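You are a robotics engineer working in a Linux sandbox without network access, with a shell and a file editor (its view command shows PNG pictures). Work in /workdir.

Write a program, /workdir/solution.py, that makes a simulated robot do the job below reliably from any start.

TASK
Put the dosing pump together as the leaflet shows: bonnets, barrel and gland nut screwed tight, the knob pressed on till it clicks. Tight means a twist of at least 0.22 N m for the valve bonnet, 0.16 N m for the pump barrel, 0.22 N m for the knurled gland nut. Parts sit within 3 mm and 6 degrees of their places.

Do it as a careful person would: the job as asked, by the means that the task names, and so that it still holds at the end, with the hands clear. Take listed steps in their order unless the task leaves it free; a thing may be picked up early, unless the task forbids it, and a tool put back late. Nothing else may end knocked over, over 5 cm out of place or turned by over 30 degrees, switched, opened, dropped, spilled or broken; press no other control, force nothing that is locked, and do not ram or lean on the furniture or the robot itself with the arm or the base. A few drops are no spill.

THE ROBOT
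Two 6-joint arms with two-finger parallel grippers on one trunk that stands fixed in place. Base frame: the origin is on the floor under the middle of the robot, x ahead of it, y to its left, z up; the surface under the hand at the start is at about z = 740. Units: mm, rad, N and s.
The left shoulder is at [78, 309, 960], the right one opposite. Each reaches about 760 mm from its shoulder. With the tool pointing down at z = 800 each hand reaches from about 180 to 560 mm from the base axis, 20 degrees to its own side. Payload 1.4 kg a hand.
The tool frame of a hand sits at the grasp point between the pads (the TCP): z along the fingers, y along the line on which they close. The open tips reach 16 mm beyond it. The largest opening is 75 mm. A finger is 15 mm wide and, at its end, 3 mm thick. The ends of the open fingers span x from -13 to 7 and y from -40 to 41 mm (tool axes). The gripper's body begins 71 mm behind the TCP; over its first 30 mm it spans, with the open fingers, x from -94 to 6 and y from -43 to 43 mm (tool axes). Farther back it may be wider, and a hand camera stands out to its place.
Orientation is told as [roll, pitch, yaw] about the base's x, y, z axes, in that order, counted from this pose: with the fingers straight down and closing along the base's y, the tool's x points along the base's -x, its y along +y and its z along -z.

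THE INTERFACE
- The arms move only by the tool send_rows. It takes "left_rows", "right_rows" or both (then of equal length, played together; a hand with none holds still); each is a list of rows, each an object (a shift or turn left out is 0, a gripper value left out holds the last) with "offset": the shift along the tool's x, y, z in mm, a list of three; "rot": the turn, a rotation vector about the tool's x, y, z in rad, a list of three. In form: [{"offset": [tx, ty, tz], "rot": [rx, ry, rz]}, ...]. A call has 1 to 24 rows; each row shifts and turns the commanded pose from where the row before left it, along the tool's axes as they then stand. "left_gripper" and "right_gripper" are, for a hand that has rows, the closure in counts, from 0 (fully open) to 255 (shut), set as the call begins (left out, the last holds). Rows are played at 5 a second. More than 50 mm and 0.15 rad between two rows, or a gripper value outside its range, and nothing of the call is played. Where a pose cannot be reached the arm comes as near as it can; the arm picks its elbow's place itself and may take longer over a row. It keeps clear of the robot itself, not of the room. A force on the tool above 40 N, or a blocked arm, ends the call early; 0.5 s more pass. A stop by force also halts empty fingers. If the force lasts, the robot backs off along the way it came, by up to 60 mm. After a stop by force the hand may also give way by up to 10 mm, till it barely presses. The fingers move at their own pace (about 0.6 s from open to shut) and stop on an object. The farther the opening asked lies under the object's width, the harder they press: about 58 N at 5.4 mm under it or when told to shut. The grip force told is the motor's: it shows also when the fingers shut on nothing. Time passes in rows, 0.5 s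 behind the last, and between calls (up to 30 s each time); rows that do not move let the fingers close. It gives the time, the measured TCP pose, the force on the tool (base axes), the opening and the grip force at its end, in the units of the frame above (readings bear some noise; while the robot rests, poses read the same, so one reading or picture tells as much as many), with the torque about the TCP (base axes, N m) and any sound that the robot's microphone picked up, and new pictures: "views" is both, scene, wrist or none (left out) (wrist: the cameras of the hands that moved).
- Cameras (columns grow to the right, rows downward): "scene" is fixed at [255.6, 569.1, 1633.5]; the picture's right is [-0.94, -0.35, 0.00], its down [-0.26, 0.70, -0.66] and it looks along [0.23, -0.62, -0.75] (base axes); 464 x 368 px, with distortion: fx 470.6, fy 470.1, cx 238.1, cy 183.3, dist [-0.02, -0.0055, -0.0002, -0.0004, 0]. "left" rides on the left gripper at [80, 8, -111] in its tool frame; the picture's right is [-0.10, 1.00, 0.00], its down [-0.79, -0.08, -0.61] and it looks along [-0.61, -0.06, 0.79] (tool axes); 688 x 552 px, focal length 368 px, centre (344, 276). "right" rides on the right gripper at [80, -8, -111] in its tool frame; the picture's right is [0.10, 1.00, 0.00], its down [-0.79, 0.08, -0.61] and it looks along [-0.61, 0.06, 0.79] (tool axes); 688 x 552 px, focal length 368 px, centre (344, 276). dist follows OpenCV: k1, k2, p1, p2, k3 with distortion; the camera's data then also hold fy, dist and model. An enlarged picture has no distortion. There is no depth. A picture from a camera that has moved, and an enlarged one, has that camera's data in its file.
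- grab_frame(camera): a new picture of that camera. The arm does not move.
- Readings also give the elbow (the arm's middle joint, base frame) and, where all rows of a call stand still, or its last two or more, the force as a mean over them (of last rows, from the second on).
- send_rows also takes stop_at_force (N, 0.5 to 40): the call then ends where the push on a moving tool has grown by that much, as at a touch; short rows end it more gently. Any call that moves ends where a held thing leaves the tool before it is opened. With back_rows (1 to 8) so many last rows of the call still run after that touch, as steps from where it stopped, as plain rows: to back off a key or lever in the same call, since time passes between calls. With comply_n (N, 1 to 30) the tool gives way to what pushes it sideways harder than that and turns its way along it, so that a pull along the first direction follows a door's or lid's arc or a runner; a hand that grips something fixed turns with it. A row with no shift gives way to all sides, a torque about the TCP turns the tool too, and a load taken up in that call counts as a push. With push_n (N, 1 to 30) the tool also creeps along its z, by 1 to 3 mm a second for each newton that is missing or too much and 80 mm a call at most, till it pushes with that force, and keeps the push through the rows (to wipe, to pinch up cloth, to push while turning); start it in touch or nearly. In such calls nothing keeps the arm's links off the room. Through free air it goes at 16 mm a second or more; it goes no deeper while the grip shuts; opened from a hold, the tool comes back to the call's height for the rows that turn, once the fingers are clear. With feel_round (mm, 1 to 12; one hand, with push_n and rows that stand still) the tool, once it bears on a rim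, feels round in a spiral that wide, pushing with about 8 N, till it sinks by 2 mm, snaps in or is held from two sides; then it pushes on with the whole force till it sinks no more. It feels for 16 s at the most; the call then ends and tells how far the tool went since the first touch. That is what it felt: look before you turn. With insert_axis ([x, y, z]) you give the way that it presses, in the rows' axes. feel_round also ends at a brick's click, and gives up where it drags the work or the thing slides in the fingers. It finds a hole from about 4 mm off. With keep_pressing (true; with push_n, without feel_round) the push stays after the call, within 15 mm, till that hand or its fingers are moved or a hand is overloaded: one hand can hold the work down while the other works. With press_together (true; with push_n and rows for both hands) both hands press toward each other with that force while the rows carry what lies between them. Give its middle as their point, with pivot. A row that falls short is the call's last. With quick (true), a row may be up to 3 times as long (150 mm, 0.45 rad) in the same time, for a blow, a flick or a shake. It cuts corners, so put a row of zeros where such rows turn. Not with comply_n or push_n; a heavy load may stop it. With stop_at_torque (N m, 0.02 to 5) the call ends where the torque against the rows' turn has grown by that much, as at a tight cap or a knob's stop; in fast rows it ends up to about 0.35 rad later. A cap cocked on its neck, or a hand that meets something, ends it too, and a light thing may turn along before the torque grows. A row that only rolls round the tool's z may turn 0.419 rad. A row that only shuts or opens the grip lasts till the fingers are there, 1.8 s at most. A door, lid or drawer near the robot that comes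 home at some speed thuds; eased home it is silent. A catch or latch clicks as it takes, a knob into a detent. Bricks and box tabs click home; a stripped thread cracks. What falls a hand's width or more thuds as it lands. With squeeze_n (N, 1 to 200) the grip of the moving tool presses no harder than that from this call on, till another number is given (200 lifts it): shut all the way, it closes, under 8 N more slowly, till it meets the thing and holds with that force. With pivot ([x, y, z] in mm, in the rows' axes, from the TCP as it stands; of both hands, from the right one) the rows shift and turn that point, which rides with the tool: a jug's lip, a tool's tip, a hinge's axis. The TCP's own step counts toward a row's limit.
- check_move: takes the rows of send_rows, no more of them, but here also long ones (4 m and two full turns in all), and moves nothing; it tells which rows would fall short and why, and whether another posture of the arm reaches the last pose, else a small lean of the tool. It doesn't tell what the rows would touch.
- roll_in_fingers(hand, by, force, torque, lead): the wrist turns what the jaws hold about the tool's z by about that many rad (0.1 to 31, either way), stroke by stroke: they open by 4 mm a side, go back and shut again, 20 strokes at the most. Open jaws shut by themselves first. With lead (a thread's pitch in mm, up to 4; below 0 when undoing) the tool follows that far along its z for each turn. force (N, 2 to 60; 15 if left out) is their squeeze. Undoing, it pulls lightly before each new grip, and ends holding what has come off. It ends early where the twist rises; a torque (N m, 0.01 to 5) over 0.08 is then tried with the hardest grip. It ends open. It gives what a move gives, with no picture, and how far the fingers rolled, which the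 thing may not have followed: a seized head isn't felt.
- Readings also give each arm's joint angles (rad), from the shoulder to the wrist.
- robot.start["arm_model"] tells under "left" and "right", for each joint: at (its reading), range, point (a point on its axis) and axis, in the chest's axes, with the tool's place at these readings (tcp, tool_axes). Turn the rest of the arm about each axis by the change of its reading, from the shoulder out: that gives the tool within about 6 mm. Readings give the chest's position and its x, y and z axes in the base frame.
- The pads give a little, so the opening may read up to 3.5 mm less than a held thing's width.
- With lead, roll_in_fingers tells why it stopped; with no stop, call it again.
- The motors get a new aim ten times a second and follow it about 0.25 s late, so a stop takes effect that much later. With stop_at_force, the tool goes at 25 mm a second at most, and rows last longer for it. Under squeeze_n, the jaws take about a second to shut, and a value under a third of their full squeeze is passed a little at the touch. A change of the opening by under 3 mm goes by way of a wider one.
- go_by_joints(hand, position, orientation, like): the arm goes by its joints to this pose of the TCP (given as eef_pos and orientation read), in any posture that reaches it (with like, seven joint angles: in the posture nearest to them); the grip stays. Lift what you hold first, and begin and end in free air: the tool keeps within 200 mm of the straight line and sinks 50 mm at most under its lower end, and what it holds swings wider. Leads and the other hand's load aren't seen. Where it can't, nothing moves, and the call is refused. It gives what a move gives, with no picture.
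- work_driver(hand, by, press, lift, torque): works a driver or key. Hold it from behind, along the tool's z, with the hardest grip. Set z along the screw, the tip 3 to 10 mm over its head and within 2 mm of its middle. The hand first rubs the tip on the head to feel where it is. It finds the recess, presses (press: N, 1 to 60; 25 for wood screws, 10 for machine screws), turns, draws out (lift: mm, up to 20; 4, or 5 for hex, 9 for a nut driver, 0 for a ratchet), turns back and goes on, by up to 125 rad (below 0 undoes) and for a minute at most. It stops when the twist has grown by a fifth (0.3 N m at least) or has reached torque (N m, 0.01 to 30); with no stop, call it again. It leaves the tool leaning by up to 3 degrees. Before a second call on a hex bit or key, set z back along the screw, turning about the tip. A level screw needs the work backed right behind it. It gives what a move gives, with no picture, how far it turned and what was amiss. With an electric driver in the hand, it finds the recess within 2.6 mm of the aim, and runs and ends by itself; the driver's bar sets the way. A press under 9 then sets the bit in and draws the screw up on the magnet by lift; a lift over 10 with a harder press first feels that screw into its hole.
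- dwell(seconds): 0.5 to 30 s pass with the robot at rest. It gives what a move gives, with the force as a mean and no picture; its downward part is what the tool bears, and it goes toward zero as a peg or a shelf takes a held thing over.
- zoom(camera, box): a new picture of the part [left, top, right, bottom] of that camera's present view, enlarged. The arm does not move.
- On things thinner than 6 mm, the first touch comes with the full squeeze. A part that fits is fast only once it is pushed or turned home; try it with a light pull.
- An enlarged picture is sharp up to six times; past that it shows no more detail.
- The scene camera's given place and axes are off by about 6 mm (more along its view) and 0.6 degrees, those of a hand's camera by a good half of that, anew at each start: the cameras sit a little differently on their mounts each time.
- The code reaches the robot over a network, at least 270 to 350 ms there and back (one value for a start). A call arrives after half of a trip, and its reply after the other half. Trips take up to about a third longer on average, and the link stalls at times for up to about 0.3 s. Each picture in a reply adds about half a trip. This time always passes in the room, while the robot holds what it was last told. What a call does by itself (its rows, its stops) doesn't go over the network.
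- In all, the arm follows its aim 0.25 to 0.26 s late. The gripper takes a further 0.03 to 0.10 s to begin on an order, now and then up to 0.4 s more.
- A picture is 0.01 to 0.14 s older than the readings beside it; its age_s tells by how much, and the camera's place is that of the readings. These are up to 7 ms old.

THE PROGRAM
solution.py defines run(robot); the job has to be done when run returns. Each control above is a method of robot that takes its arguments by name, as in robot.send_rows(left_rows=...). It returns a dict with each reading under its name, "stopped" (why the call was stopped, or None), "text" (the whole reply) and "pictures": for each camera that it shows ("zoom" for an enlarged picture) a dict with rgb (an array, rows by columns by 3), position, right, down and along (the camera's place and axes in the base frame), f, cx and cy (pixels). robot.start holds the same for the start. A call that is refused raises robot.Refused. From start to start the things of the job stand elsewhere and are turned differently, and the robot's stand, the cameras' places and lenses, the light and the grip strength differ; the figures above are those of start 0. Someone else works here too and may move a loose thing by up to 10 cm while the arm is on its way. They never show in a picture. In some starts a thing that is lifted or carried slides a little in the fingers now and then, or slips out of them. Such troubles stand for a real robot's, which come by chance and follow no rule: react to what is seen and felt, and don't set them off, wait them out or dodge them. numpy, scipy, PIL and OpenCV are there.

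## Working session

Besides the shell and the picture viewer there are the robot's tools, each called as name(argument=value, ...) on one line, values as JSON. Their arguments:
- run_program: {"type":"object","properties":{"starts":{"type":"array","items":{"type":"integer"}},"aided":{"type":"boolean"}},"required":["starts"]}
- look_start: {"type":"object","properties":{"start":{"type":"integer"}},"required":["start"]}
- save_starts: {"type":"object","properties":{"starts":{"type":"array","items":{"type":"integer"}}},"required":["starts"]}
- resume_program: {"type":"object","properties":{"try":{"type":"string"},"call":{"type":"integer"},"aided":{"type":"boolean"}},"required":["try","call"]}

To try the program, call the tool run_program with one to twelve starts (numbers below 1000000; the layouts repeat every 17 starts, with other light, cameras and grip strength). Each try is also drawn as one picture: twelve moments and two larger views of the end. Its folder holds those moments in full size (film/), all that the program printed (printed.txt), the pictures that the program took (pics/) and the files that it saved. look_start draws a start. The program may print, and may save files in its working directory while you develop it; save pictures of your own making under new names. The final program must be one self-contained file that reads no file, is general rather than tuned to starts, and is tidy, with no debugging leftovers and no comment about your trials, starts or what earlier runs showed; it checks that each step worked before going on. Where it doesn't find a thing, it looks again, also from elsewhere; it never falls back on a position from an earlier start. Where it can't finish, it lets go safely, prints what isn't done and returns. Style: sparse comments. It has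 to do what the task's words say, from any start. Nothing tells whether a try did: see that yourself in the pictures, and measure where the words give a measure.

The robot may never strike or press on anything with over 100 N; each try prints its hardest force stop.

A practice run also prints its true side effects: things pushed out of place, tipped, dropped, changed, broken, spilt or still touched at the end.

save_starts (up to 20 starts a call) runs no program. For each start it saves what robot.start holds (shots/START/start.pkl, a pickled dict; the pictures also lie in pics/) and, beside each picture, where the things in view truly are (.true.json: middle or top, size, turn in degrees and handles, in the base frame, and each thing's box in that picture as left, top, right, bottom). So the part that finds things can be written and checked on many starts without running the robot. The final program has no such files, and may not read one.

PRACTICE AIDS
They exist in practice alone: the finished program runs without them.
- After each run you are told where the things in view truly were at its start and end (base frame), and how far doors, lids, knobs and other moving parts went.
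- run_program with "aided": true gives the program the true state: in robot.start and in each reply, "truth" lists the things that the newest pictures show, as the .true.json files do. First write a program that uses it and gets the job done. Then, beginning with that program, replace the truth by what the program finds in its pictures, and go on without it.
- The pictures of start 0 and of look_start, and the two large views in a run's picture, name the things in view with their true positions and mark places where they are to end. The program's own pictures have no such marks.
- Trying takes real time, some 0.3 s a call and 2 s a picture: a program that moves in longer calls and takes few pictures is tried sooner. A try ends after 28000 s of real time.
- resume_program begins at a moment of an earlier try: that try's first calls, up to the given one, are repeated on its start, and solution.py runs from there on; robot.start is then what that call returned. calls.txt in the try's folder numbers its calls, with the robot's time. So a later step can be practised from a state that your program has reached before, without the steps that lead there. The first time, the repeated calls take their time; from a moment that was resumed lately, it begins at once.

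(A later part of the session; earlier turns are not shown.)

```bash
cd /workdir && ls && wc -l src/*.py && cat build.sh && cat ex13.py
```

```text
__pycache__
an1.py
an10.py
an11.py
an12.py
an13.py
an14.py
an15.py
an16.py
an17.py
an18.py
an19.py
an2.py
an20.py
an3.py
an4.py
an5.py
an6.py
an7.py
an8.py
an9.py
bak
build.sh
bundle.py
data
dt.py
dt2.py
e1.py
e2.py
e3.py
e4.py
ed.py
ex1.py
ex10.py
ex11.py
ex12.py
ex13.py
ex14.py
ex15.py
ex16.py
ex2.py
ex3.py
ex4.py
ex5.py
ex6.py
ex7.py
ex8.py
ex9.py
fb.py
fit1.py
fit2.py
fit3.py
fitlib.py
jt.py
kp.py
lay.py
lg.sh
lib.py
mont.py
ov.py
pics
pv.py
rect.py
refit.py
runs
shapes0.py
shapes1.py
shots
solution.py
sp1.py
sp2.py
src
start0
sv.py
sv2.py
t10.py
t11.py
t12.py
t13.py
t14.py
t5.py
t6.py
t7.py
t8.py
t9.py
t_kin.py
t_reach.py
tr.py
v
z1.py
z2.py
z3.py
z4.py
z5.py
z6.py
z7.py
   223 src/arm.py
    59 src/coil.py
    86 src/dev.py
    41 src/ex0.py
   727 src/job.py
   128 src/kin.py
   189 src/plan.py
   330 src/scene.py
   125 src/shapes.py
   260 src/vision.py
   190 src/world.py
  2358 total
#!/bin/bash
cd /workdir; cat src/{kin,shapes,vision,coil,world,scene,arm,plan,job,dev}.py $1 > solution.py
if [ -n "$2" ]; then echo "STATE = base64.b64decode('$(base64 -w0 $2)')" >> solution.py; else echo "STATE = None" >> solution.py; fi
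python -m py_compile solution.py
def run(robot):
    robot = Logged(robot); t0 = time.time()
    try:
        c = restore(STATE) if STATE else Assembly(robot)
        try:
            c.work() if STATE else c.assemble()
        except Trouble as trouble:
            log("GIVE UP", trouble)
        c.withdraw()
        print("left:", [k for k, _ in c.to_do()])
    except Exception:
        log(traceback.format_exc())
        print(traceback.format_exc()[-100:])
    finally:
        log("CPU", time.process_time(), time.time() - t0, __import__("resource").getrusage(0).ru_maxrss // 1000)
        robot.save()
```

```bash
cd /workdir && cat src/job.py
```

```text
# Survey poses: distance and bearing from the shoulder, height, lean, turn of the heading.
SURVEY = [(320, 45, 960, 0, -10), (455, 40, 1000, 24, 0), (455, 8, 1000, 24, 0), (455, -24, 1000, 24, 0),
          (320, -42, 960, 0, 10), (240, -5, 910, -25, 0)]
FLAT = np.array([[np.cos(a), np.sin(a), 0] for a in np.arange(12) * np.pi / 12])


def cheapest(options):
    return min(options, key=lambda option: option[0], default=(np.inf,))


class Cell:
    """Both arms over the table: moving about and looking."""

    def __init__(self, robot):
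        self.scene = Scene()
        self.arms = [Arm(robot, self.scene, hand) for hand in ("right", "left")]
        self.parked, self.sweeps = set(), 0

    @property
    def carrier(self):
        return next((arm for arm in self.arms if arm.load is not None), None)

    def solids(self, *but):
        return [solid for solid in self.scene.things + self.scene.boxes if solid not in but]

    def go(self, arm, T, **options):
        for other in self.arms:
            if other is not arm:
                self.park(other)
        self.parked.discard(arm)
        arm.follow(route(arm, T, self.solids(), options.get("opening", round(arm.width))), **options)

    def park(self, arm):
        if arm not in self.parked:
            arm.follow(route(arm, pose(attitude(arm.side * 1.1, .1), [200, 570 * arm.side, 990]), self.solids(), 40))
            self.parked.add(arm)

    def look_from(self, arm, T):
        self.go(arm, T, still=4, views="wrist", **{"opening": 75} if arm.load is None else {})
        picture = arm.reply["pictures"][arm.hand]
        if arm.rig.finger_mount is arm.rig.told_mount and arm.load is None:
            arm.find_fingers()
        return arm.develop(picture)

    def sweep(self):
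        """Arms and poses that show the whole table, from other places each time."""
        swing, self.sweeps = (0, 13, -9)[self.sweeps % 3], self.sweeps + 1
        for arm in self.arms:
            for distance, angle, height, lean, turn in SURVEY:
                a = rad(angle + swing) * arm.side
                place = np.r_[arm.chain.base + distance * np.array([np.cos(a), np.sin(a)]), height]
                T = pose(attitude(a + rad(turn) * arm.side, rad(lean)), place)
                if clearances(T, hand_points(75), self.solids()).min() > 15:
                    yield arm, T

    def viewpoints(self, place, pitch, turns):
        """Arms and poses that show a place from about that far off the vertical, from each of these sides."""
        for turn in turns:
            options = []
            for arm in [self.carrier] if self.carrier else self.arms:
                heading = bearing(place[:2] - arm.chain.base) + turn
                for more, distance in product(rad([0, 10, 20, 30, 40]), (230, 280, 330)):
                    R = attitude(heading, pitch + more - rad(16 if arm.load is None else 8))
                    T = pose(R, place - distance * attitude(heading, pitch + more)[:, 2] - R @ arm.rig.mount[:3, 3])
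                    cost = strain(arm, T)[1] + 3 * crowding(T, outline(arm, 75), self.solids()) + 3 * more + distance / 300
                    cost += .8 * (arm in self.parked) + 3 * screened(T @ arm.rig.mount, place, self.solids())
                    options.append((cost, arm, T))
            if np.isfinite(cheapest(options)[0]):
                yield cheapest(options)[1:]

    def survey(self):
        looks = []
        while self.scene.pump is None:
            if self.sweeps == 3:
                raise Trouble("the pump's body can't be found")
            looks = [self.look_from(arm, T) for arm, T in self.sweep()]
            self.scene.make_sense(looks)
        for place in self.scene.glints(looks):
            if len(self.scene.of("spring")) < 2:
                self.seek_spring(place)

    def coil_at(self, place, axes, turn):
        """The spring near a place, if there is one, and the line of sight to it."""
        for arm, T in islice(self.viewpoints(place, rad(12), (turn, turn / 2, -turn)), 1):
            self.observe(arm, self.look_from(arm, T))
            look = arm.close_up(place[None], 30)
            C, hint = look.camera, Thing(World(), SHAPES["spring"], place, UP, None, 1)
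            middle, clear = apply(inv(C), place), self.scene.unhidden(look, hint, -8)
            sight = fit_coil(look.view, middle, axes @ C[:3, :3], 14, lambda P: clear(P - middle))
            sight = fit_coil(look.view, sight.middle, sight.axis, 2, lambda P: clear(P - middle))
            log("spring?", place, sight.score, apply(C, sight.middle), C[:3, :3] @ sight.axis)
            if sight.score > LEAST["spring"] and all(norm(apply(C, sight.middle) - t.middle) > 10 for t in self.scene.things):
                return self.scene.settle(look, sight), C[:3, :3] @ unit(sight.middle)
        return None, None

    def seek_spring(self, place, turn=0):
        """A coil looks the same when mirrored along the line of sight: one that seems to lie gets a second look."""
        if any(norm(level(spring.middle - place)) < 12 for spring in self.scene.of("spring")):
            return None
        spring, ray = self.coil_at(place, np.vstack([UP, FLAT]), turn)
        if spring is not None and spring.axis is not UP:
            self.scene.forget(spring)
            axes = np.array([spring.axis, spring.axis - 2 * ray * (ray @ spring.axis)])
            second = self.coil_at(spring.middle.copy(), axes, turn + np.copysign(1, spring.middle[1]))[0]
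            if second is not None:
                return second
            self.scene.things.append(spring)
        return spring

    def spot(self, arm, look, kind, anyhow, near=None):
        """Add a part that the picture shows where nothing is known to be, if an enlarged picture bears it out."""
        shape, C = SHAPES[kind], look.camera
        sights = self.scene.strays(look, shape, anyhow)
        for sight in [s for s in sights if near is None or norm(apply(C, s.middle) - near) < 130][:3]:
            close = arm.close_up(apply(C, part_points(shape, sight.middle, sight.axis)), 10)
            for density, slack in ((2, 2), (3, .5)):
                sight = close.view.reduced(sight.middle[2], density).refine(shape, sight.middle, sight.axis, slack, .1)
            log("stray?", kind, sight.score, quality(close.view.reduced(sight.middle[2], 1.2), sight), apply(C, sight.middle), C[:3, :3] @ sight.axis)
            if sight.score > LEAST.get(kind, .5) + .03:
                return self.scene.settle(close, sight)

    def search(self, kind, near=None):
        """Look for a loose part, first round a place and then all over the table; tells whether it is found."""
        log("SEARCH", kind, near)
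        round_it = () if near is None else self.viewpoints(np.r_[near[:2], TABLE + 10], rad(10), (0, .8, -.8))
        for k, (arm, T) in enumerate(chain(round_it, self.sweep())):
            look = self.look_from(arm, T)
            self.observe(arm, look)
            if kind == "spring":
                found = any(self.seek_spring(place, .4 * (k % 3 - 1)) for place in self.scene.glints([look])[:3])
            else:
                found = self.spot(arm, look, kind, False) or self.spot(arm, look, kind, True)
            if found:
                return True
        return False

    def observe(self, arm, look, strained=False):
        """Update the scene and the pose of the load from a picture, and follow parts that someone has moved."""
        if strained:
            look.spread = Rig.STRAINED
        look.shows_load = arm.load is not None and self.check_load(arm, look)
        self.scene.track(look)
        for thing in [] if strained else list(self.scene.things):
            if thing.loose and thing.kind != "spring" and not look.shows(thing) and self.scene.in_plain_view(look, thing):
                if self.spot(arm, look, thing.kind, False, thing.middle):
                    log("MOVED", thing.kind, thing.middle, self.scene.things[-1].middle)
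                    self.scene.forget(thing)

    def check_load(self, arm, look):
        """Correct the load's pose in the fingers, also when it has slid; tells whether it is seen."""
        shape, middle, axis = arm.load
        M, view = arm.rig.mount, look.view

        def fit(middle, axis, slack):
            middle, axis = apply(inv(M), middle), axis @ M[:3, :3]
            if shape.kind == "spring":
                return fit_coil(view, middle, axis, 1.5 * slack)
            sight = view.reduced(140, 2).refine(shape, middle, axis, slack, depth=.02)
            return view.reduced(140, 5).refine(shape, sight.middle, sight.axis, .4, depth=.02)

        sight, least = fit(middle, axis, 2.5), LEAST.get(shape.kind, .5)
        if sight.score < least + .1 and shape.kind != "spring":
            slides = np.stack(np.meshgrid(np.arange(-10, 10.1), 0, np.arange(-6, 14.1)), -1).reshape(-1, 3)
            guesses = []
            for angle in rad(np.arange(-45, 46, 5)):
                R = rot([0, angle, 0])
                places = PINCH + R @ (middle - PINCH) + slides
                values = merit(shape, view.reduced(140, 1.3).scores(shape, apply(inv(M), places), R @ axis @ M[:3, :3], 120))
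                guesses.append((.06 * abs(angle) - values.max(), places[values.argmax()], R @ axis))
            slid = fit(*cheapest(guesses)[1:], 1.5)
            sight = slid if slid.score > max(sight.score, least) + .05 else sight
        R, ray = block_diag(M[:3, :3], M[:3, :3]), np.r_[sight.middle, 0, 0, 0]
        miss = np.r_[apply(M, sight.middle) - middle, M[:3, :3] @ sight.axis - axis]
        doubt = R @ (sight.covariance + .02 ** 2 * np.outer(ray, ray)) @ R.T
        log("   load", shape.kind, sight.score, miss[:3], np.degrees(miss[3:]))
        if sight.score > least:
            prior, down = np.diag(np.r_[.8, .3, .8, .03, .01, .03] ** 2), np.r_[arm.pose[2, :3], 0, 0, 0]
            if miss @ np.linalg.solve(prior + doubt, miss) > 20:
                prior = np.diag(np.r_[2, .3, 2, .15, .01, .15] ** 2) + 4 ** 2 * np.outer(down, down)
                log("   SLID")
            change = prior @ np.linalg.solve(prior + doubt, miss)
            arm.load = Load(shape, middle + change[:3], unit(axis + change[3:]))
        view.hide(shape, apply(inv(M), arm.load.middle), arm.load.axis @ M[:3, :3])
        return sight.score > least

    def inspect(self, arm, thing=None):
        """Look at a thing and at the load, enlarged if the last picture doesn't show them; gives the picture used."""
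        look, points = arm.glance(), []
        self.observe(arm, look)
        if thing in self.scene.things and not look.shows(thing):
            points.append(part_points(thing.shape, thing.middle, thing.axis))
        if arm.load is not None and not look.shows_load:
            points.append(apply(arm.pose, part_points(*arm.load)))
        if points:
            look = arm.close_up(np.vstack(points), 12)
            self.observe(arm, look)
        return look

    def hover(self, arm, T, thing=None, **options):
        """Come slowly down to a pose over a thing and look; the way further down is then rehearsed."""
        arm.tilt = arm.lean_in(T)
        self.go(arm, arm.tipped(shifted(T, RUN_UP * UP), 2 * arm.tilt), still=0, **options)
        arm.follow(arm.line(arm.tipped(T, arm.tilt)), 2, 1, still=3, views="wrist")
        return self.inspect(arm, thing)

    def back_off(self):
        """Rise clear of wherever a step went wrong."""
        for arm in self.arms:
            if arm not in self.parked:
                if arm.load is None:
                    arm.send(still=3, opening=min(75, round(arm.width) + 12))
                for _ in range(8):
                    if clearances(arm.pose, outline(arm, round(arm.width)), self.solids()).min() > 14:
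                        break
                    T = arm.rig.tool(raised(arm, arm.q, arm.pose[2, 3] + 20, 0), arm.sense)
                    arm.follow(arm.line(T), 7, 5, still=0)


Hold = namedtuple("Hold", "cost arm load heading tilt")
DRAG = 70
SPOTS = np.array([[x, y, TABLE] for x in range(220, 460, 15) for y in range(-420, 421, 15)])


def headroom(shape, tilt=0):
    """How far the fingers rise to be well above a part that they were round."""
    return (shape.height - GRIP[shape.kind][0] if abs(np.sin(tilt)) < .5 else shape.radius) + 22


class Handling(Cell):
    """Taking parts and setting them down."""

    def __init__(self, robot):
        super().__init__(robot)
        self.used = []

    def round_about(self, thing):
        """The solids other than a part itself and what it sits on."""
        return self.solids(*[t for t in self.scene.things if t is thing or not t.loose and norm(level(t.middle - thing.middle)) < 10])

    def holds(self, thing, solids):
        """All ways in which an arm can take a part; those that were tried in vain cost more."""
        shape, (tips, width) = thing.shape, GRIP[thing.kind]
        axes = [thing.axis] + [-thing.axis] * (thing.kind in ("spring", "ring"))
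        ways = [(bearing(axis * side), side * np.arccos(axis[2])) for axis in axes for side in (1, -1)]
        if abs(thing.axis[2]) > .97:
            ways = [(None, np.pi * (thing.axis[2] < 0))]
        for arm, (heading, tilt) in product(self.arms, ways):
            outward = bearing(thing.middle[:2] - arm.chain.base)
            turns = TURNS if heading is None else np.array([(heading - outward + np.pi) % (2 * np.pi) - np.pi])
            for lean, far in product(LEANS, (False, True)):
                if far and lean < rad(45):
                    continue
                load = held(shape, lean, tips, tilt)
                load = at_the_tips(load, lean) if far else load
                cost, best = best_heading(arm, load, thing.middle, headroom(shape, tilt), [width + 14], solids, tilt, turns)
                cost += sum(arm is old.arm and shape is old.load.shape and load.axis @ old.load.axis > .99 for old in self.used[:-1])
                if np.isfinite(cost):
                    yield Hold(cost + 2 * far + .3 * (arm in self.parked) + .5 * abs(lean - rad(15)), arm, load, best, tilt)

    def best_hold(self, holds, middle, rise, solids, care=1, tilt=0, turns=TURNS):
        """The hold that also suits setting the part down at a place, with the cost of both."""
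        best = np.inf, None
        for hold in sorted(holds, key=lambda hold: hold.cost):
            lean = (slant(hold.load) - tilt + np.pi) % (2 * np.pi) - np.pi
            cost = hold.cost + care * ramp(abs(lean), rad(28), rad(48)) ** 2
            if cost < best[0] and -.8 < lean < 1.4:
                width = GRIP[hold.load.shape.kind][1] + 9
                cost += best_heading(hold.arm, hold.load, middle, rise, [width], solids, tilt, turns)[0]
                best = cheapest([best, (cost, hold)])
        return best

    def free_spots(self, shape, solids):
        """Places on the mat with room round them, those in front of the pump first."""
        room = np.min([solid.distance(SPOTS + 5 * UP) for solid in solids], 0) - shape.radius
< truncated lines 277-454 >
... site).middle - base)
        return np.r_[base[:2], bottom + TRAVEL.get(kind, 0) + SHAPES[kind].height / 2 + height]

    def rise(self, kind, site):
        return max(thing.top for thing in self.stack(site)) + HOVER + SHAPES[kind].height / 2 - self.goal(kind, site)[2]

    def direct(self, holds, kind, site, *but):
        return self.best_hold(holds, self.goal(kind, site), self.rise(kind, site), self.solids(*but, *self.stack(site)), 6)

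    def relay(self, thing, holds, site):
        """The cheapest way by a free spot on the table: its cost, the first hold and how the part is set down."""
        solids, best = self.solids(thing), (np.inf,)
        for cost, hold, middle, tilt, turns in self.settings(holds, solids, thing.axis is UP) if holds else []:
            if cost + 1 < best[0]:
                turned = rot((bearing(middle[:2] - hold.arm.chain.base) + turns[0]) * UP)
                axis = UP if abs(tilt) < .6 else turned @ [np.sin(tilt), 0, np.cos(tilt)]
                there = Thing(World(), thing.shape, middle, axis, None, 1)
                rest = min(self.direct(self.holds(there, solids), thing.kind, site, thing)[0], 40 - 5 * axis[0])
                best = cheapest([best, (cost + rest, hold, middle, tilt, turns)])
                if best[0] < cheapest(holds).cost + (1.5 if thing.axis is UP else 9):
                    break
        return best

    def shift(self, thing, way):
        _, hold, *setting = way
        self.take(thing, hold)
        self.set_down(hold.arm, *setting)

    def fetch(self, kind, site):
        """Take a part in a way that suits its place, moving it to a better spot first if need be."""
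        others = [port for port in self.sites(kind) if port is not site and (kind, port) not in self.fitted]
        for _ in range(5):
            if not self.scene.loose(kind) and not self.search(kind):
                raise Trouble(f"a {kind} can't be found")
            thing = min(self.scene.loose(kind), key=lambda t: norm(t.middle - site.middle) - sum(norm(t.middle - p.middle) for p in others))
            holds = list(self.holds(thing, self.round_about(thing)))
            cost, hold = self.direct(holds, kind, site, thing)
            way = self.relay(thing, holds, site) if cost > 3 else (np.inf,)
            log("fetch", kind, cost, way[0], len(holds))
            if np.isfinite(cost) and cost < way[0] + 2:
                return self.take(thing, hold)
            if np.isinf(way[0]):
                if thing.shape.height < 2 * thing.shape.radius:
                    self.drag(thing)
                self.scene.forget(thing)
                raise Lost(kind, thing.middle, "can't be reached")
            self.shift(thing, way)
        raise Trouble(f"the {kind} can't be held as it has to go in")

    def clear_the_way(self):
        """Move the parts that the growing pump would shield while they can still be reached."""
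        coming, gone = [], []
        for kind in PLACES:
            for thing in self.scene.loose(kind) if coming else []:
                if thing not in self.reachable and thing in self.scene.things:
                    self.reachable.append(thing)
                    later = self.solids(thing, *gone) + coming
                    if not any(hold.cost < 4 for hold in self.holds(thing, later)):
                        holds = list(self.holds(thing, self.solids(thing)))
                        log("shielded", kind, cheapest(holds)[0], cheapest(self.holds(thing, later))[0])
                        if cheapest(holds)[0] < cheapest(self.holds(thing, later))[0] - 2:
                            way = self.relay(thing, holds, self.sites(kind)[0])
                            if np.isfinite(way[0]):
                                self.shift(thing, way)
            gone += self.scene.loose(kind)
            coming += [Thing(World(), SHAPES[kind], self.goal(kind, site), UP, None, 1)
                       for site in self.sites(kind) if (kind, site) not in self.fitted]

    def expect(self, kind, site, down=0):
        """Take a part to be on the pump, so far below its rest; of the piston only the top of its rod shows."""
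        if (kind, site) in self.fitted:
            self.scene.forget(self.fitted[kind, site])
        middle = self.goal(kind, site) - down * UP
        if kind == "piston":
            spread = 2 if ("bush", site) in self.fitted else 5
            thing = self.scene.thing(SHAPES["rod"], np.r_[middle[:2], ROD], UP, ROD - SHAPES["rod"].height / 2, spread)
        else:
            thing = self.scene.thing(SHAPES[kind], middle, UP, None, 2)
        thing.loose, self.fitted[kind, site] = False, thing
        self.scene.things.append(thing)
        return thing

    def sits(self, kind, site, down=0, arm=None):
        """Whether a part is in its place, by the arm's last picture or from other sides; None if it isn't seen at all."""
        thing, seen = self.expect(kind, site, down), None
        place = thing.middle.copy()
        for arm, T in chain([(arm, None)] * (arm is not None), self.viewpoints(place, rad(30), (0, .7, -.7))):
            if T is not None:
                self.look_from(arm, T)
            look = self.inspect(arm, thing)
            log("  sits?", kind, look.shows(thing), thing.middle - place, look.shows(thing) and np.degrees(look.tilt(thing)), truth(arm, kind, place))
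            if look.shows(thing):
                seen = bool(kind == "piston" or norm(thing.middle - place) < 3 and look.tilt(thing) < rad(9))
                if seen:
                    break
        return seen

    def check(self, kind, site, arm=None):
        """Make sure that a part rests in its place; if it doesn't, it counts as loose again."""
        seen = self.sits(kind, site, 0, arm)
        if not seen:
            thing = self.fitted.pop((kind, site))
            self.done.discard((kind, site))
            if seen is None:
                self.scene.forget(thing)
                raise Lost(kind, thing.middle, "isn't on the pump")
            thing.loose = True
            raise Trouble(f"the {kind} doesn't sit right")

    def insert(self, kind, site):
        arm, solids = self.carrier, self.solids(*self.stack(site))
        arm.clicked = False
        left = self.lower(arm, lambda height: self.goal(kind, site, height), self.rise(kind, site), solids, 1.4, 3)
        if kind == "knob":
            return self.press(arm, site)
        if 2.5 < left[2] < 7:
            arm.push(2.5)
            log("  pushed", apply(arm.pose, arm.load.middle) - self.goal(kind, site), arm.reply[arm.hand + "_ft_force"])
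            arm.push(0)
        if 2 < left[2] < 12:
            look = arm.look()
            self.observe(arm, look, True)
            left = apply(look.camera @ inv(arm.rig.mount), arm.load.middle) - self.goal(kind, site)
        log("  seen", left, arm.reply[arm.hand + "_ft_force"], truth(arm, kind, site.middle))
        if left[2] > {"ring": 3.5, "piston": 12}.get(kind, 4.5) or norm(left[:2]) > 6:
            raise Trouble(f"the {kind} doesn't go in")
        self.expect(kind, site)
        self.let_go(arm)
        self.check(kind, site, arm)

    def press(self, arm, site):
        """Press the knob on, harder and harder till it clicks."""
        for force in (4, 8, 12, 16, 20, 24):
            left = apply(arm.pose, arm.load.middle) - self.goal("knob", site)
            log("  press", force, left, arm.reply[arm.hand + "_ft_force"], arm.clicked, truth(arm, "knob"))
            if arm.clicked or norm(left[:2]) > 6 or left[2] < -14:
                break
            with suppress(Stopped):
                arm.push(force)
        arm.push(0)
        if not arm.clicked and apply(arm.pose, arm.load.middle)[2] > self.goal("knob", site)[2] - 1:
            raise Trouble("the knob doesn't go on")
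        thing = self.expect("knob", site, TRAVEL["knob"])
        self.let_go(arm)
        if not self.sits("knob", site, TRAVEL["knob"], arm) and not arm.clicked:
            self.scene.forget(self.fitted.pop(("knob", site)))
            raise Lost("knob", thing.middle, "didn't click")

    def screw(self, kind, site):
        thing, (tips, width, twist) = self.fitted[kind, site], THREADS[kind]
        solids, rise, options = self.solids(*self.stack(site)), self.rise(kind, site) - tips + 7, []
        for arm, lean in product(self.arms, LEANS[LEANS >= 0]):
            load = held(thing.shape, lean, tips)
            first, last, entry = widest_stroke(arm, load, self.goal(kind, site) - 4 * UP, rise, width + 12, solids)
            options.append((last - first + .5 * lean + .3 * (arm in self.parked), arm, load, first, last, entry))
        _, arm, load, first, last, entry = cheapest(options)
        log("screw", kind, arm.hand, np.degrees([slant(load), first, last, entry]))
        if first - last < .3:
            raise Trouble(f"there is no room to turn the {kind}")
        self.hover(arm, carrying(load, thing.middle + rise * UP, entry), thing, opening=width + 12, squeeze_n=30)
        start, heading, tight = (thing.middle + np.r_[site.middle[:2], thing.middle[2]]) / 2, entry, False
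        arm.carry_on([carrying(load, start, heading)], 4)
        middle, before = start, self.turned[kind, site]
        while not tight and self.turned[kind, site] - before < 5.5 * np.pi:
            arm.follow(arm.rig.joints(carrying(load, middle, np.linspace(heading, first, 60)))[0], 35, 4, still=2)
            arm.send(still=6, opening=0)
            log("  shut", arm.width, arm.reply[arm.hand + "_finger_force"], apply(arm.pose, load.middle) - middle)
            angle, tight = self.stroke(arm, middle, first - last, twist, SNUG - self.turned[kind, site])
            gripped, heading = arm.width > width - 5, first - angle
            self.turned[kind, site] += angle * gripped
            sunk = (self.turned[kind, site] - before) * PITCH / 2 / np.pi
            middle = np.r_[start[:2], max(start[2] - sunk, self.goal(kind, site)[2] - TRAVEL[kind])]
            self.expect(kind, site, self.goal(kind, site)[2] - middle[2])
            arm.release(width + 12)
            if not gripped:
                raise Trouble(f"the fingers came off the {kind}")
        arm.follow(arm.rig.joints(carrying(load, middle, np.linspace(heading, entry, 60)))[0], 35, 4, still=0)
        arm.follow(arm.line(carrying(load, middle + rise * UP, entry)), 8, 4, still=4, views="wrist")
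        arm.command = None
        log("  screwed", np.degrees(self.turned[kind, site]), tight)
        home = self.sits(kind, site, TRAVEL[kind], arm) or self.turned[kind, site] > SNUG
        if not (tight and home):
            raise Trouble(f"the {kind} doesn't come tight in its place")

    def stroke(self, arm, middle, angle, twist, free):
        """Swing the shut hand clockwise round a part, in short steps beyond `free`; gives how far, and whether it is tight."""
        start, width, aim, came = arm.pose, arm.width, 0, 0

        def swing(angles, **options):
            R = rot(np.multiply.outer(-angles, UP))
            sink = np.multiply.outer(1.5 + angles * PITCH / 2 / np.pi, UP)
            T = pose(R @ start[:3, :3], middle + R @ (start[:3, 3] - middle) - sink)
            with suppress(Stopped):
                arm.send(arm.lead(arm.rig.joints(T)[0]), **options)
            came = angles[-1] - rotvec(arm.pose[:3, :3] @ T[-1, :3, :3].T)[2]
            log("   turn", np.degrees([angles[-1], came]), arm.pose[:3, 3] - T[-1, :3, 3], arm.reply[arm.hand + "_ft_force"], arm.reply[arm.hand + "_wrist_torque"], arm.width)
            return came, arm.reply[arm.hand + "_wrist_torque"][2]

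        while aim < angle - .01 and arm.width > width - 4:
            reach = min(np.clip(free - aim, rad(9), rad(88)), angle - aim)
            angles = np.linspace(aim, aim + reach, int(reach / rad(4)) + 2)[1:]
            came, torque = swing(angles, still=0, stop_at_torque=twist + .08)
            aim = angles[-1]
            if arm.reply["stopped"] or torque > twist:
                for aim in came + rad(np.arange(1.5, 7.6)):
                    came, torque = swing(np.array([aim]), still=2)
                    if torque > twist + .17:
                        return came, True
        return came, False

    def audit(self):
        """After a mishap at the pump, look whether the parts that lie open on it are still in their places."""
        for (kind, site), thing in list(self.fitted.items()):
            if thing is self.stack(site)[-1] and kind not in TRAVEL:
                self.check(kind, site)
        self.unsure = False

    def advance(self, kind, site, regrip):
        """Do a step, from whatever state an earlier try of it has left."""
        if self.carrier and (regrip or self.missing or self.carrier.load.shape.kind != kind):
            self.put_away(self.carrier)
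        while self.missing:
            self.search(*self.missing.pop())
        if self.unsure:
            self.audit()
        if (kind, site) not in self.fitted and not self.carrier and len(self.scene.of(kind)) < COUNT[kind]:
            with suppress(Trouble):
                self.check(kind, site)
        if (kind, site) not in self.fitted:
            if ("piston", site) in self.fitted:
                self.sits("piston", site)
            if not self.carrier:
                self.clear_the_way()
                self.fetch(kind, site)
            self.unsure = True
            self.insert(kind, site)
        if kind in THREADS:
            self.screw(kind, site)
        self.unsure = False
        self.done.add((kind, site))

    def assemble(self):
        self.survey()
        self.missing = [(kind, None) for kind in PLACES for _ in range(COUNT[kind] - len(self.scene.of(kind)))]
        log([(t.kind, t.middle.round().tolist()) for t in self.scene.things])
        checkpoint(self)
        self.work()

    def work(self):
        failures, trouble = Counter(), None
        while self.to_do():
            step = self.to_do()[0]
            try:
                if trouble:
                    self.back_off()
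                self.advance(*step, isinstance(trouble, Misheld) or failures[step] % 2 == 0)
                trouble, self.used = None, []
                checkpoint(self)
            except (Trouble, self.arms[0].robot.Refused) as mishap:
                log("TROUBLE", mishap)
                checkpoint(self)
                trouble = mishap
                failures[step] += 1
                if isinstance(trouble, Lost):
                    self.missing.append((trouble.kind, trouble.place))
                if failures[step] > 9:
                    raise

    def withdraw(self):
        """Set down what is held, and take the hands clear."""
        for action in (self.back_off, lambda: self.carrier and self.put_away(self.carrier), self.back_off,
                       *[partial(self.park, arm) for arm in self.arms]):
            with suppress(Trouble, self.arms[0].robot.Refused):
                action()
```

```bash
cd /workdir && sed -n 270,460p src/job.py
```

```text
                cost += best_heading(hold.arm, hold.load, middle, rise, [width], solids, tilt, turns)[0]
                best = cheapest([best, (cost, hold)])
        return best

    def free_spots(self, shape, solids):
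        """Places on the mat with room round them, those in front of the pump first."""
        room = np.min([solid.distance(SPOTS + 5 * UP) for solid in solids], 0) - shape.radius
        value = np.minimum(room, 55) - .1 * norm(SPOTS - [310, self.scene.pump[1, 3] / 2, TABLE], axis=1)
        fit = (room > 22) & self.scene.in_workspace(SPOTS, -20)
        return SPOTS[peaks(SPOTS, np.where(fit, value, -np.inf), 70, 6, -np.inf)]

    def settings(self, holds, solids, upright):
        """Ways to set a part down on the table: the cost, the hold, the place of its middle, its tilt and headings."""
        shape = holds[0].load.shape
        ways = [(4 * (shape.kind == "poppet"), 0, TURNS)]
        if not upright:
            ways += [(2, TIPPING[shape.kind], TURNS)] if shape.kind in TIPPING else []
            ways += [(0, side * LYING.get(shape.kind, np.pi / 2), TURNS[[k]]) for k in (23, 17, 29, 10, 36, 2, 44) for side in (1, -1)]
        for spot, (extra, tilt, turns) in product(self.free_spots(shape, solids), ways):
            middle = spot + shape.rest(tilt) * UP
            cost, hold = self.best_hold(holds, middle, HOVER, solids, 1, tilt, turns)
            if np.isfinite(cost):
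                yield cost + extra, hold, middle, tilt, turns

    def take(self, thing, hold):
        _, arm, load, heading, tilt = hold
        width = GRIP[thing.kind][1]
        self.used.append(hold)
        log("take", thing.kind, thing.middle, hold.cost, arm.hand, np.degrees([slant(load), heading, tilt]))
        above = shifted(carrying(load, thing.middle, heading, tilt), headroom(thing.shape, tilt) * UP)
        look = self.hover(arm, above, thing, opening=width + 14, squeeze_n=200)
        if thing not in self.scene.things:
            raise Trouble(f"the {thing.kind} was moved")
        if not look.shows(thing) and self.scene.in_plain_view(look, thing):
            self.scene.forget(thing)
            raise Lost(thing.kind, thing.middle, "isn't where it was")
        if abs(thing.axis[2]) < .97:
            heading = bearing(thing.axis * np.sign(thing.axis[:2] @ [np.cos(heading), np.sin(heading)]))
        T = carrying(load, thing.middle, heading, tilt)
        if headroom(thing.shape, tilt) > 45:
            arm.carry_on([shifted(T, 14 * UP)], 4, still=2)
        for attempt, trim in enumerate(arm.approaches(shifted(T, 18 * UP))):
            arm.carry_on([T], 3, trim, still=3)
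            off = norm(arm.pose[:3, 3] - T[:3, 3])
            log("  down", arm.pose[:3, 3] - T[:3, 3])
            if off < 3 + .6 * attempt or off > 9:
                break
        if off > 5.5:
            raise Trouble(f"the fingers don't get round the {thing.kind}")
        arm.send(still=5, opening=0)
        log("  shut", arm.width, arm.reply[arm.hand + "_finger_force"])
        T, under = arm.pose, [t for t in self.solids(thing) if t not in self.round_about(thing)]
        self.scene.forget(thing)
        if abs(arm.width - width + 1) > 4:
            raise Lost(thing.kind, thing.middle, "didn't come between the fingers")
        axis = thing.axis @ T[:3, :3]
        arm.load = Load(thing.shape, apply(inv(T), thing.middle) * [1, 0, 1], unit(axis * [1, 0, 1]) * np.sign(axis @ load.axis))
        rise = max([25] + [t.top + HOVER - thing.bottom[2] for t in under])
        arm.follow(arm.line(shifted(T, rise * UP)), 8, 4)

    def lower(self, arm, goal, rise, solids, within, tries, tilt=0, turns=TURNS):
        """Bring the load down; `goal` gives the place of its middle for each height left. Returns how far off it ends."""
        shape, middle, axis = arm.load
        cost, heading = best_heading(arm, arm.load, goal(0), rise, [round(arm.width) + 9], solids, tilt, turns)
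        if np.isinf(cost):
            raise Misheld(f"the {shape.kind} is held so that it can't get to its place")

        def at(height):
            T = carrying(arm.load, goal(height), heading, tilt)
            return arm.tipped(T, arm.tilt * max(0, 1 + (height - rise) / min(rise, RUN_UP)))

        def aside():
            return norm(level(apply(arm.pose, arm.foot) - apply(at(rise), arm.foot)))

        self.hover(arm, carrying(arm.load, goal(rise), heading, tilt))
        log("  hover", apply(arm.pose, arm.foot) - apply(at(rise), arm.foot), np.degrees([heading, slant(arm.load)]))
        if norm(arm.load.axis - axis) > .12 or norm(arm.load.middle - middle) > 7:
            raise Trouble(f"the {shape.kind} has slid in the fingers")
        for attempt, trim in enumerate(arm.approaches(at(rise + 12), aside() > 2.5 * within)):
            arm.carry_on([at(rise - 4), at(rise - 10)], 1.7, trim, still=3)
            log("  gate", apply(arm.pose, arm.foot) - apply(at(rise - 10), arm.foot), np.degrees(arm.trim - trim))
            if aside() < within * (1 + attempt / 5):
                break
        else:
            raise Misheld(f"the {shape.kind} doesn't come over its place")
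        heights = [rise - RUN_UP] * int(rise > RUN_UP)
        if rise > RUN_UP + 24:
            arm.carry_on([at(rise - RUN_UP), at(23)], 1.7 + rise / 60, still=2)
            log("  halfway", apply(arm.pose, arm.foot) - apply(at(23), arm.foot))
            heights = [17]
        trim, aim = arm.trim, np.zeros(3)
        for _ in range(tries):
            arm.carry_on([shifted(at(height), aim) for height in heights + [-1.5]], 2, trim, still=3)
            left = apply(arm.pose, arm.load.middle) - goal(0)
            log("  reading", left)
            if not 4 < left[2] < 18:
                break
            heights, aim = [left[2] + 8, left[2] + 3], aim - .6 * level(left)
        return left

    def let_go(self, arm, tilt=0):
        """Open the fingers, rise and take a picture."""
        shape = arm.load.shape
        arm.release(GRIP[shape.kind][1] + 9)
        arm.follow(arm.line(shifted(arm.pose, headroom(shape, tilt) * UP)), 8, 4, still=4, views="wrist")

    def set_down(self, arm, middle, tilt, turns):
        shape = arm.load.shape
        middle = middle + level(self.lower(arm, lambda height: middle + height * UP, HOVER, self.solids(), 4, 1, tilt, turns))
        if abs(tilt) < .6:
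            thing = self.scene.thing(shape, np.r_[middle[:2], TABLE + shape.height / 2], UP, TABLE, 1.5 + 8 * tilt)
        else:
            thing = self.scene.thing(shape, middle, arm.pose[:3, :3] @ arm.load.axis, None, 2)
        self.scene.things.append(thing)
        self.let_go(arm, tilt)
        look = self.inspect(arm, thing)
        log("  set down", shape.kind, look.shows(thing), thing.middle - middle, truth(arm, shape.kind, middle))

    def drag(self, thing):
        """Draw a part that is too far off to grip nearer, with a fingertip on it; a hand rolled on its side reaches further."""
        options, top = [], np.r_[thing.middle[:2], thing.top]
        for arm, lean, roll, swerve in product(self.arms, rad(np.arange(44, 72, 2)), rad([-100, -80, 80, 100]), (0, .4, -.4)):
            heading = bearing(top[:2] - arm.chain.base)
            R, tips = attitude(heading, lean) @ rot(roll * UP), hand_points(0)[:12]
            tip = tips[(tips @ R[2]).argmin()]
            T, pull = pose(R, top + [2, 0, 0] @ rot(-heading * UP) - R @ tip), [-DRAG, 0, 0] @ rot(-(heading + swerve) * UP)
            cost = effort(arm, shifted(T, np.outer([0, .5, 1], pull) - 4 * UP), 25, [0], self.solids(thing)).max()
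            room = min(solid.distance(thing.middle + np.outer([.5, 1], pull)).min() for solid in self.solids(thing))
            options.append((cost + 2 * lean + abs(swerve) + 9 * ramp(room - thing.shape.radius, 20, 0), arm, T, pull))
        cost, arm, T, pull = cheapest(options)
        log("drag", thing.kind, cost, arm.hand, T[:3, 2], T[:3, 0], pull)
        if np.isfinite(cost):
            self.hover(arm, shifted(T, 25 * UP), thing, opening=0, squeeze_n=10)
            T = shifted(T, level(thing.middle - top))
            arm.carry_on([shifted(T, 6 * UP)], 3, still=2)
            log("  above", arm.pose[:3, 3] - T[:3, 3], truth(arm, thing.kind))
            arm.carry_on([T, shifted(T, -10 * UP), shifted(T, pull - 10 * UP)], 3, still=2)
            log("  dragged", arm.pose[:3, 3] - T[:3, 3] - pull, arm.reply[arm.hand + "_ft_force"], truth(arm, thing.kind))
            arm.follow(arm.line(shifted(arm.pose, 30 * UP)), 8, 4)

    def put_away(self, arm):
        """Set the load down wherever that is easiest."""
        for upright in (True, False):
            way = cheapest(self.settings([Hold(0, arm, arm.load, 0, 0)], self.solids(), upright))
            if np.isfinite(way[0]):
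                return self.set_down(arm, *way[2:])
        raise Trouble(f"there is no place to set the {arm.load.shape.kind} down")


# Height of each part's bottom in the finished pump, and the part whose axis it is centred on.
PLACES = {"seat": (787.5, "port"), "poppet": (791, "seat"), "spring": (814, "poppet"), "bonnet": (783.3, "seat"),
          "ring": (794, "boss"), "barrel": (783.3, "ring"), "piston": (801.5, "barrel"), "bush": (856.3, "barrel"),
          "nut": (850.3, "barrel"), "knob": (896, "piston")}
# How far a part still goes down as it is screwed or pressed.
TRAVEL = {"bonnet": 8, "barrel": 8, "nut": 8, "knob": 5}
# Screwed parts: where the fingertips end, the width there, the twist asked for.
THREADS = {"bonnet": (8, 42, .22), "barrel": (42, 40, .16), "nut": (8, 50, .22)}
# The heights above their rest between which these parts go over from the barrel's axis to the rod's.
OVER_THE_ROD = {"bush": (24, 44), "nut": (13, 25)}
PITCH, SNUG, ROD = 4, rad(670), 898.5


class Assembly(Handling):
    """The leaflet's steps; a step is a kind of part and the port or boss that it belongs on."""

    def __init__(self, robot):
        super().__init__(robot)
        self.fitted, self.turned, self.done = {}, Counter(), set()
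        self.reachable, self.missing, self.unsure = [], [], False

    def sites(self, kind):
        return self.scene.of("port" if COUNT[kind] == 2 else "boss")

    def to_do(self):
        return [(kind, site) for kind in PLACES for site in self.sites(kind) if (kind, site) not in self.done]

    def stack(self, site):
        return [site] + [thing for (_, under), thing in self.fitted.items() if under is site]

    def goal(self, kind, site, height=0):
        """Where a part's middle is, so far above its rest; the bush and the nut start on the rod, which may lean."""
        bottom, under = PLACES[kind]
        base = self.fitted.get((under, site), site).middle
        if kind in OVER_THE_ROD:
            base = base + ramp(height, *OVER_THE_ROD[kind]) * (self.fitted.get(("piston", site), site).middle - base)
        return np.r_[base[:2], bottom + TRAVEL.get(kind, 0) + SHAPES[kind].height / 2 + height]

    def rise(self, kind, site):
        return max(thing.top for thing in self.stack(site)) + HOVER + SHAPES[kind].height / 2 - self.goal(kind, site)[2]

    def direct(self, holds, kind, site, *but):
```

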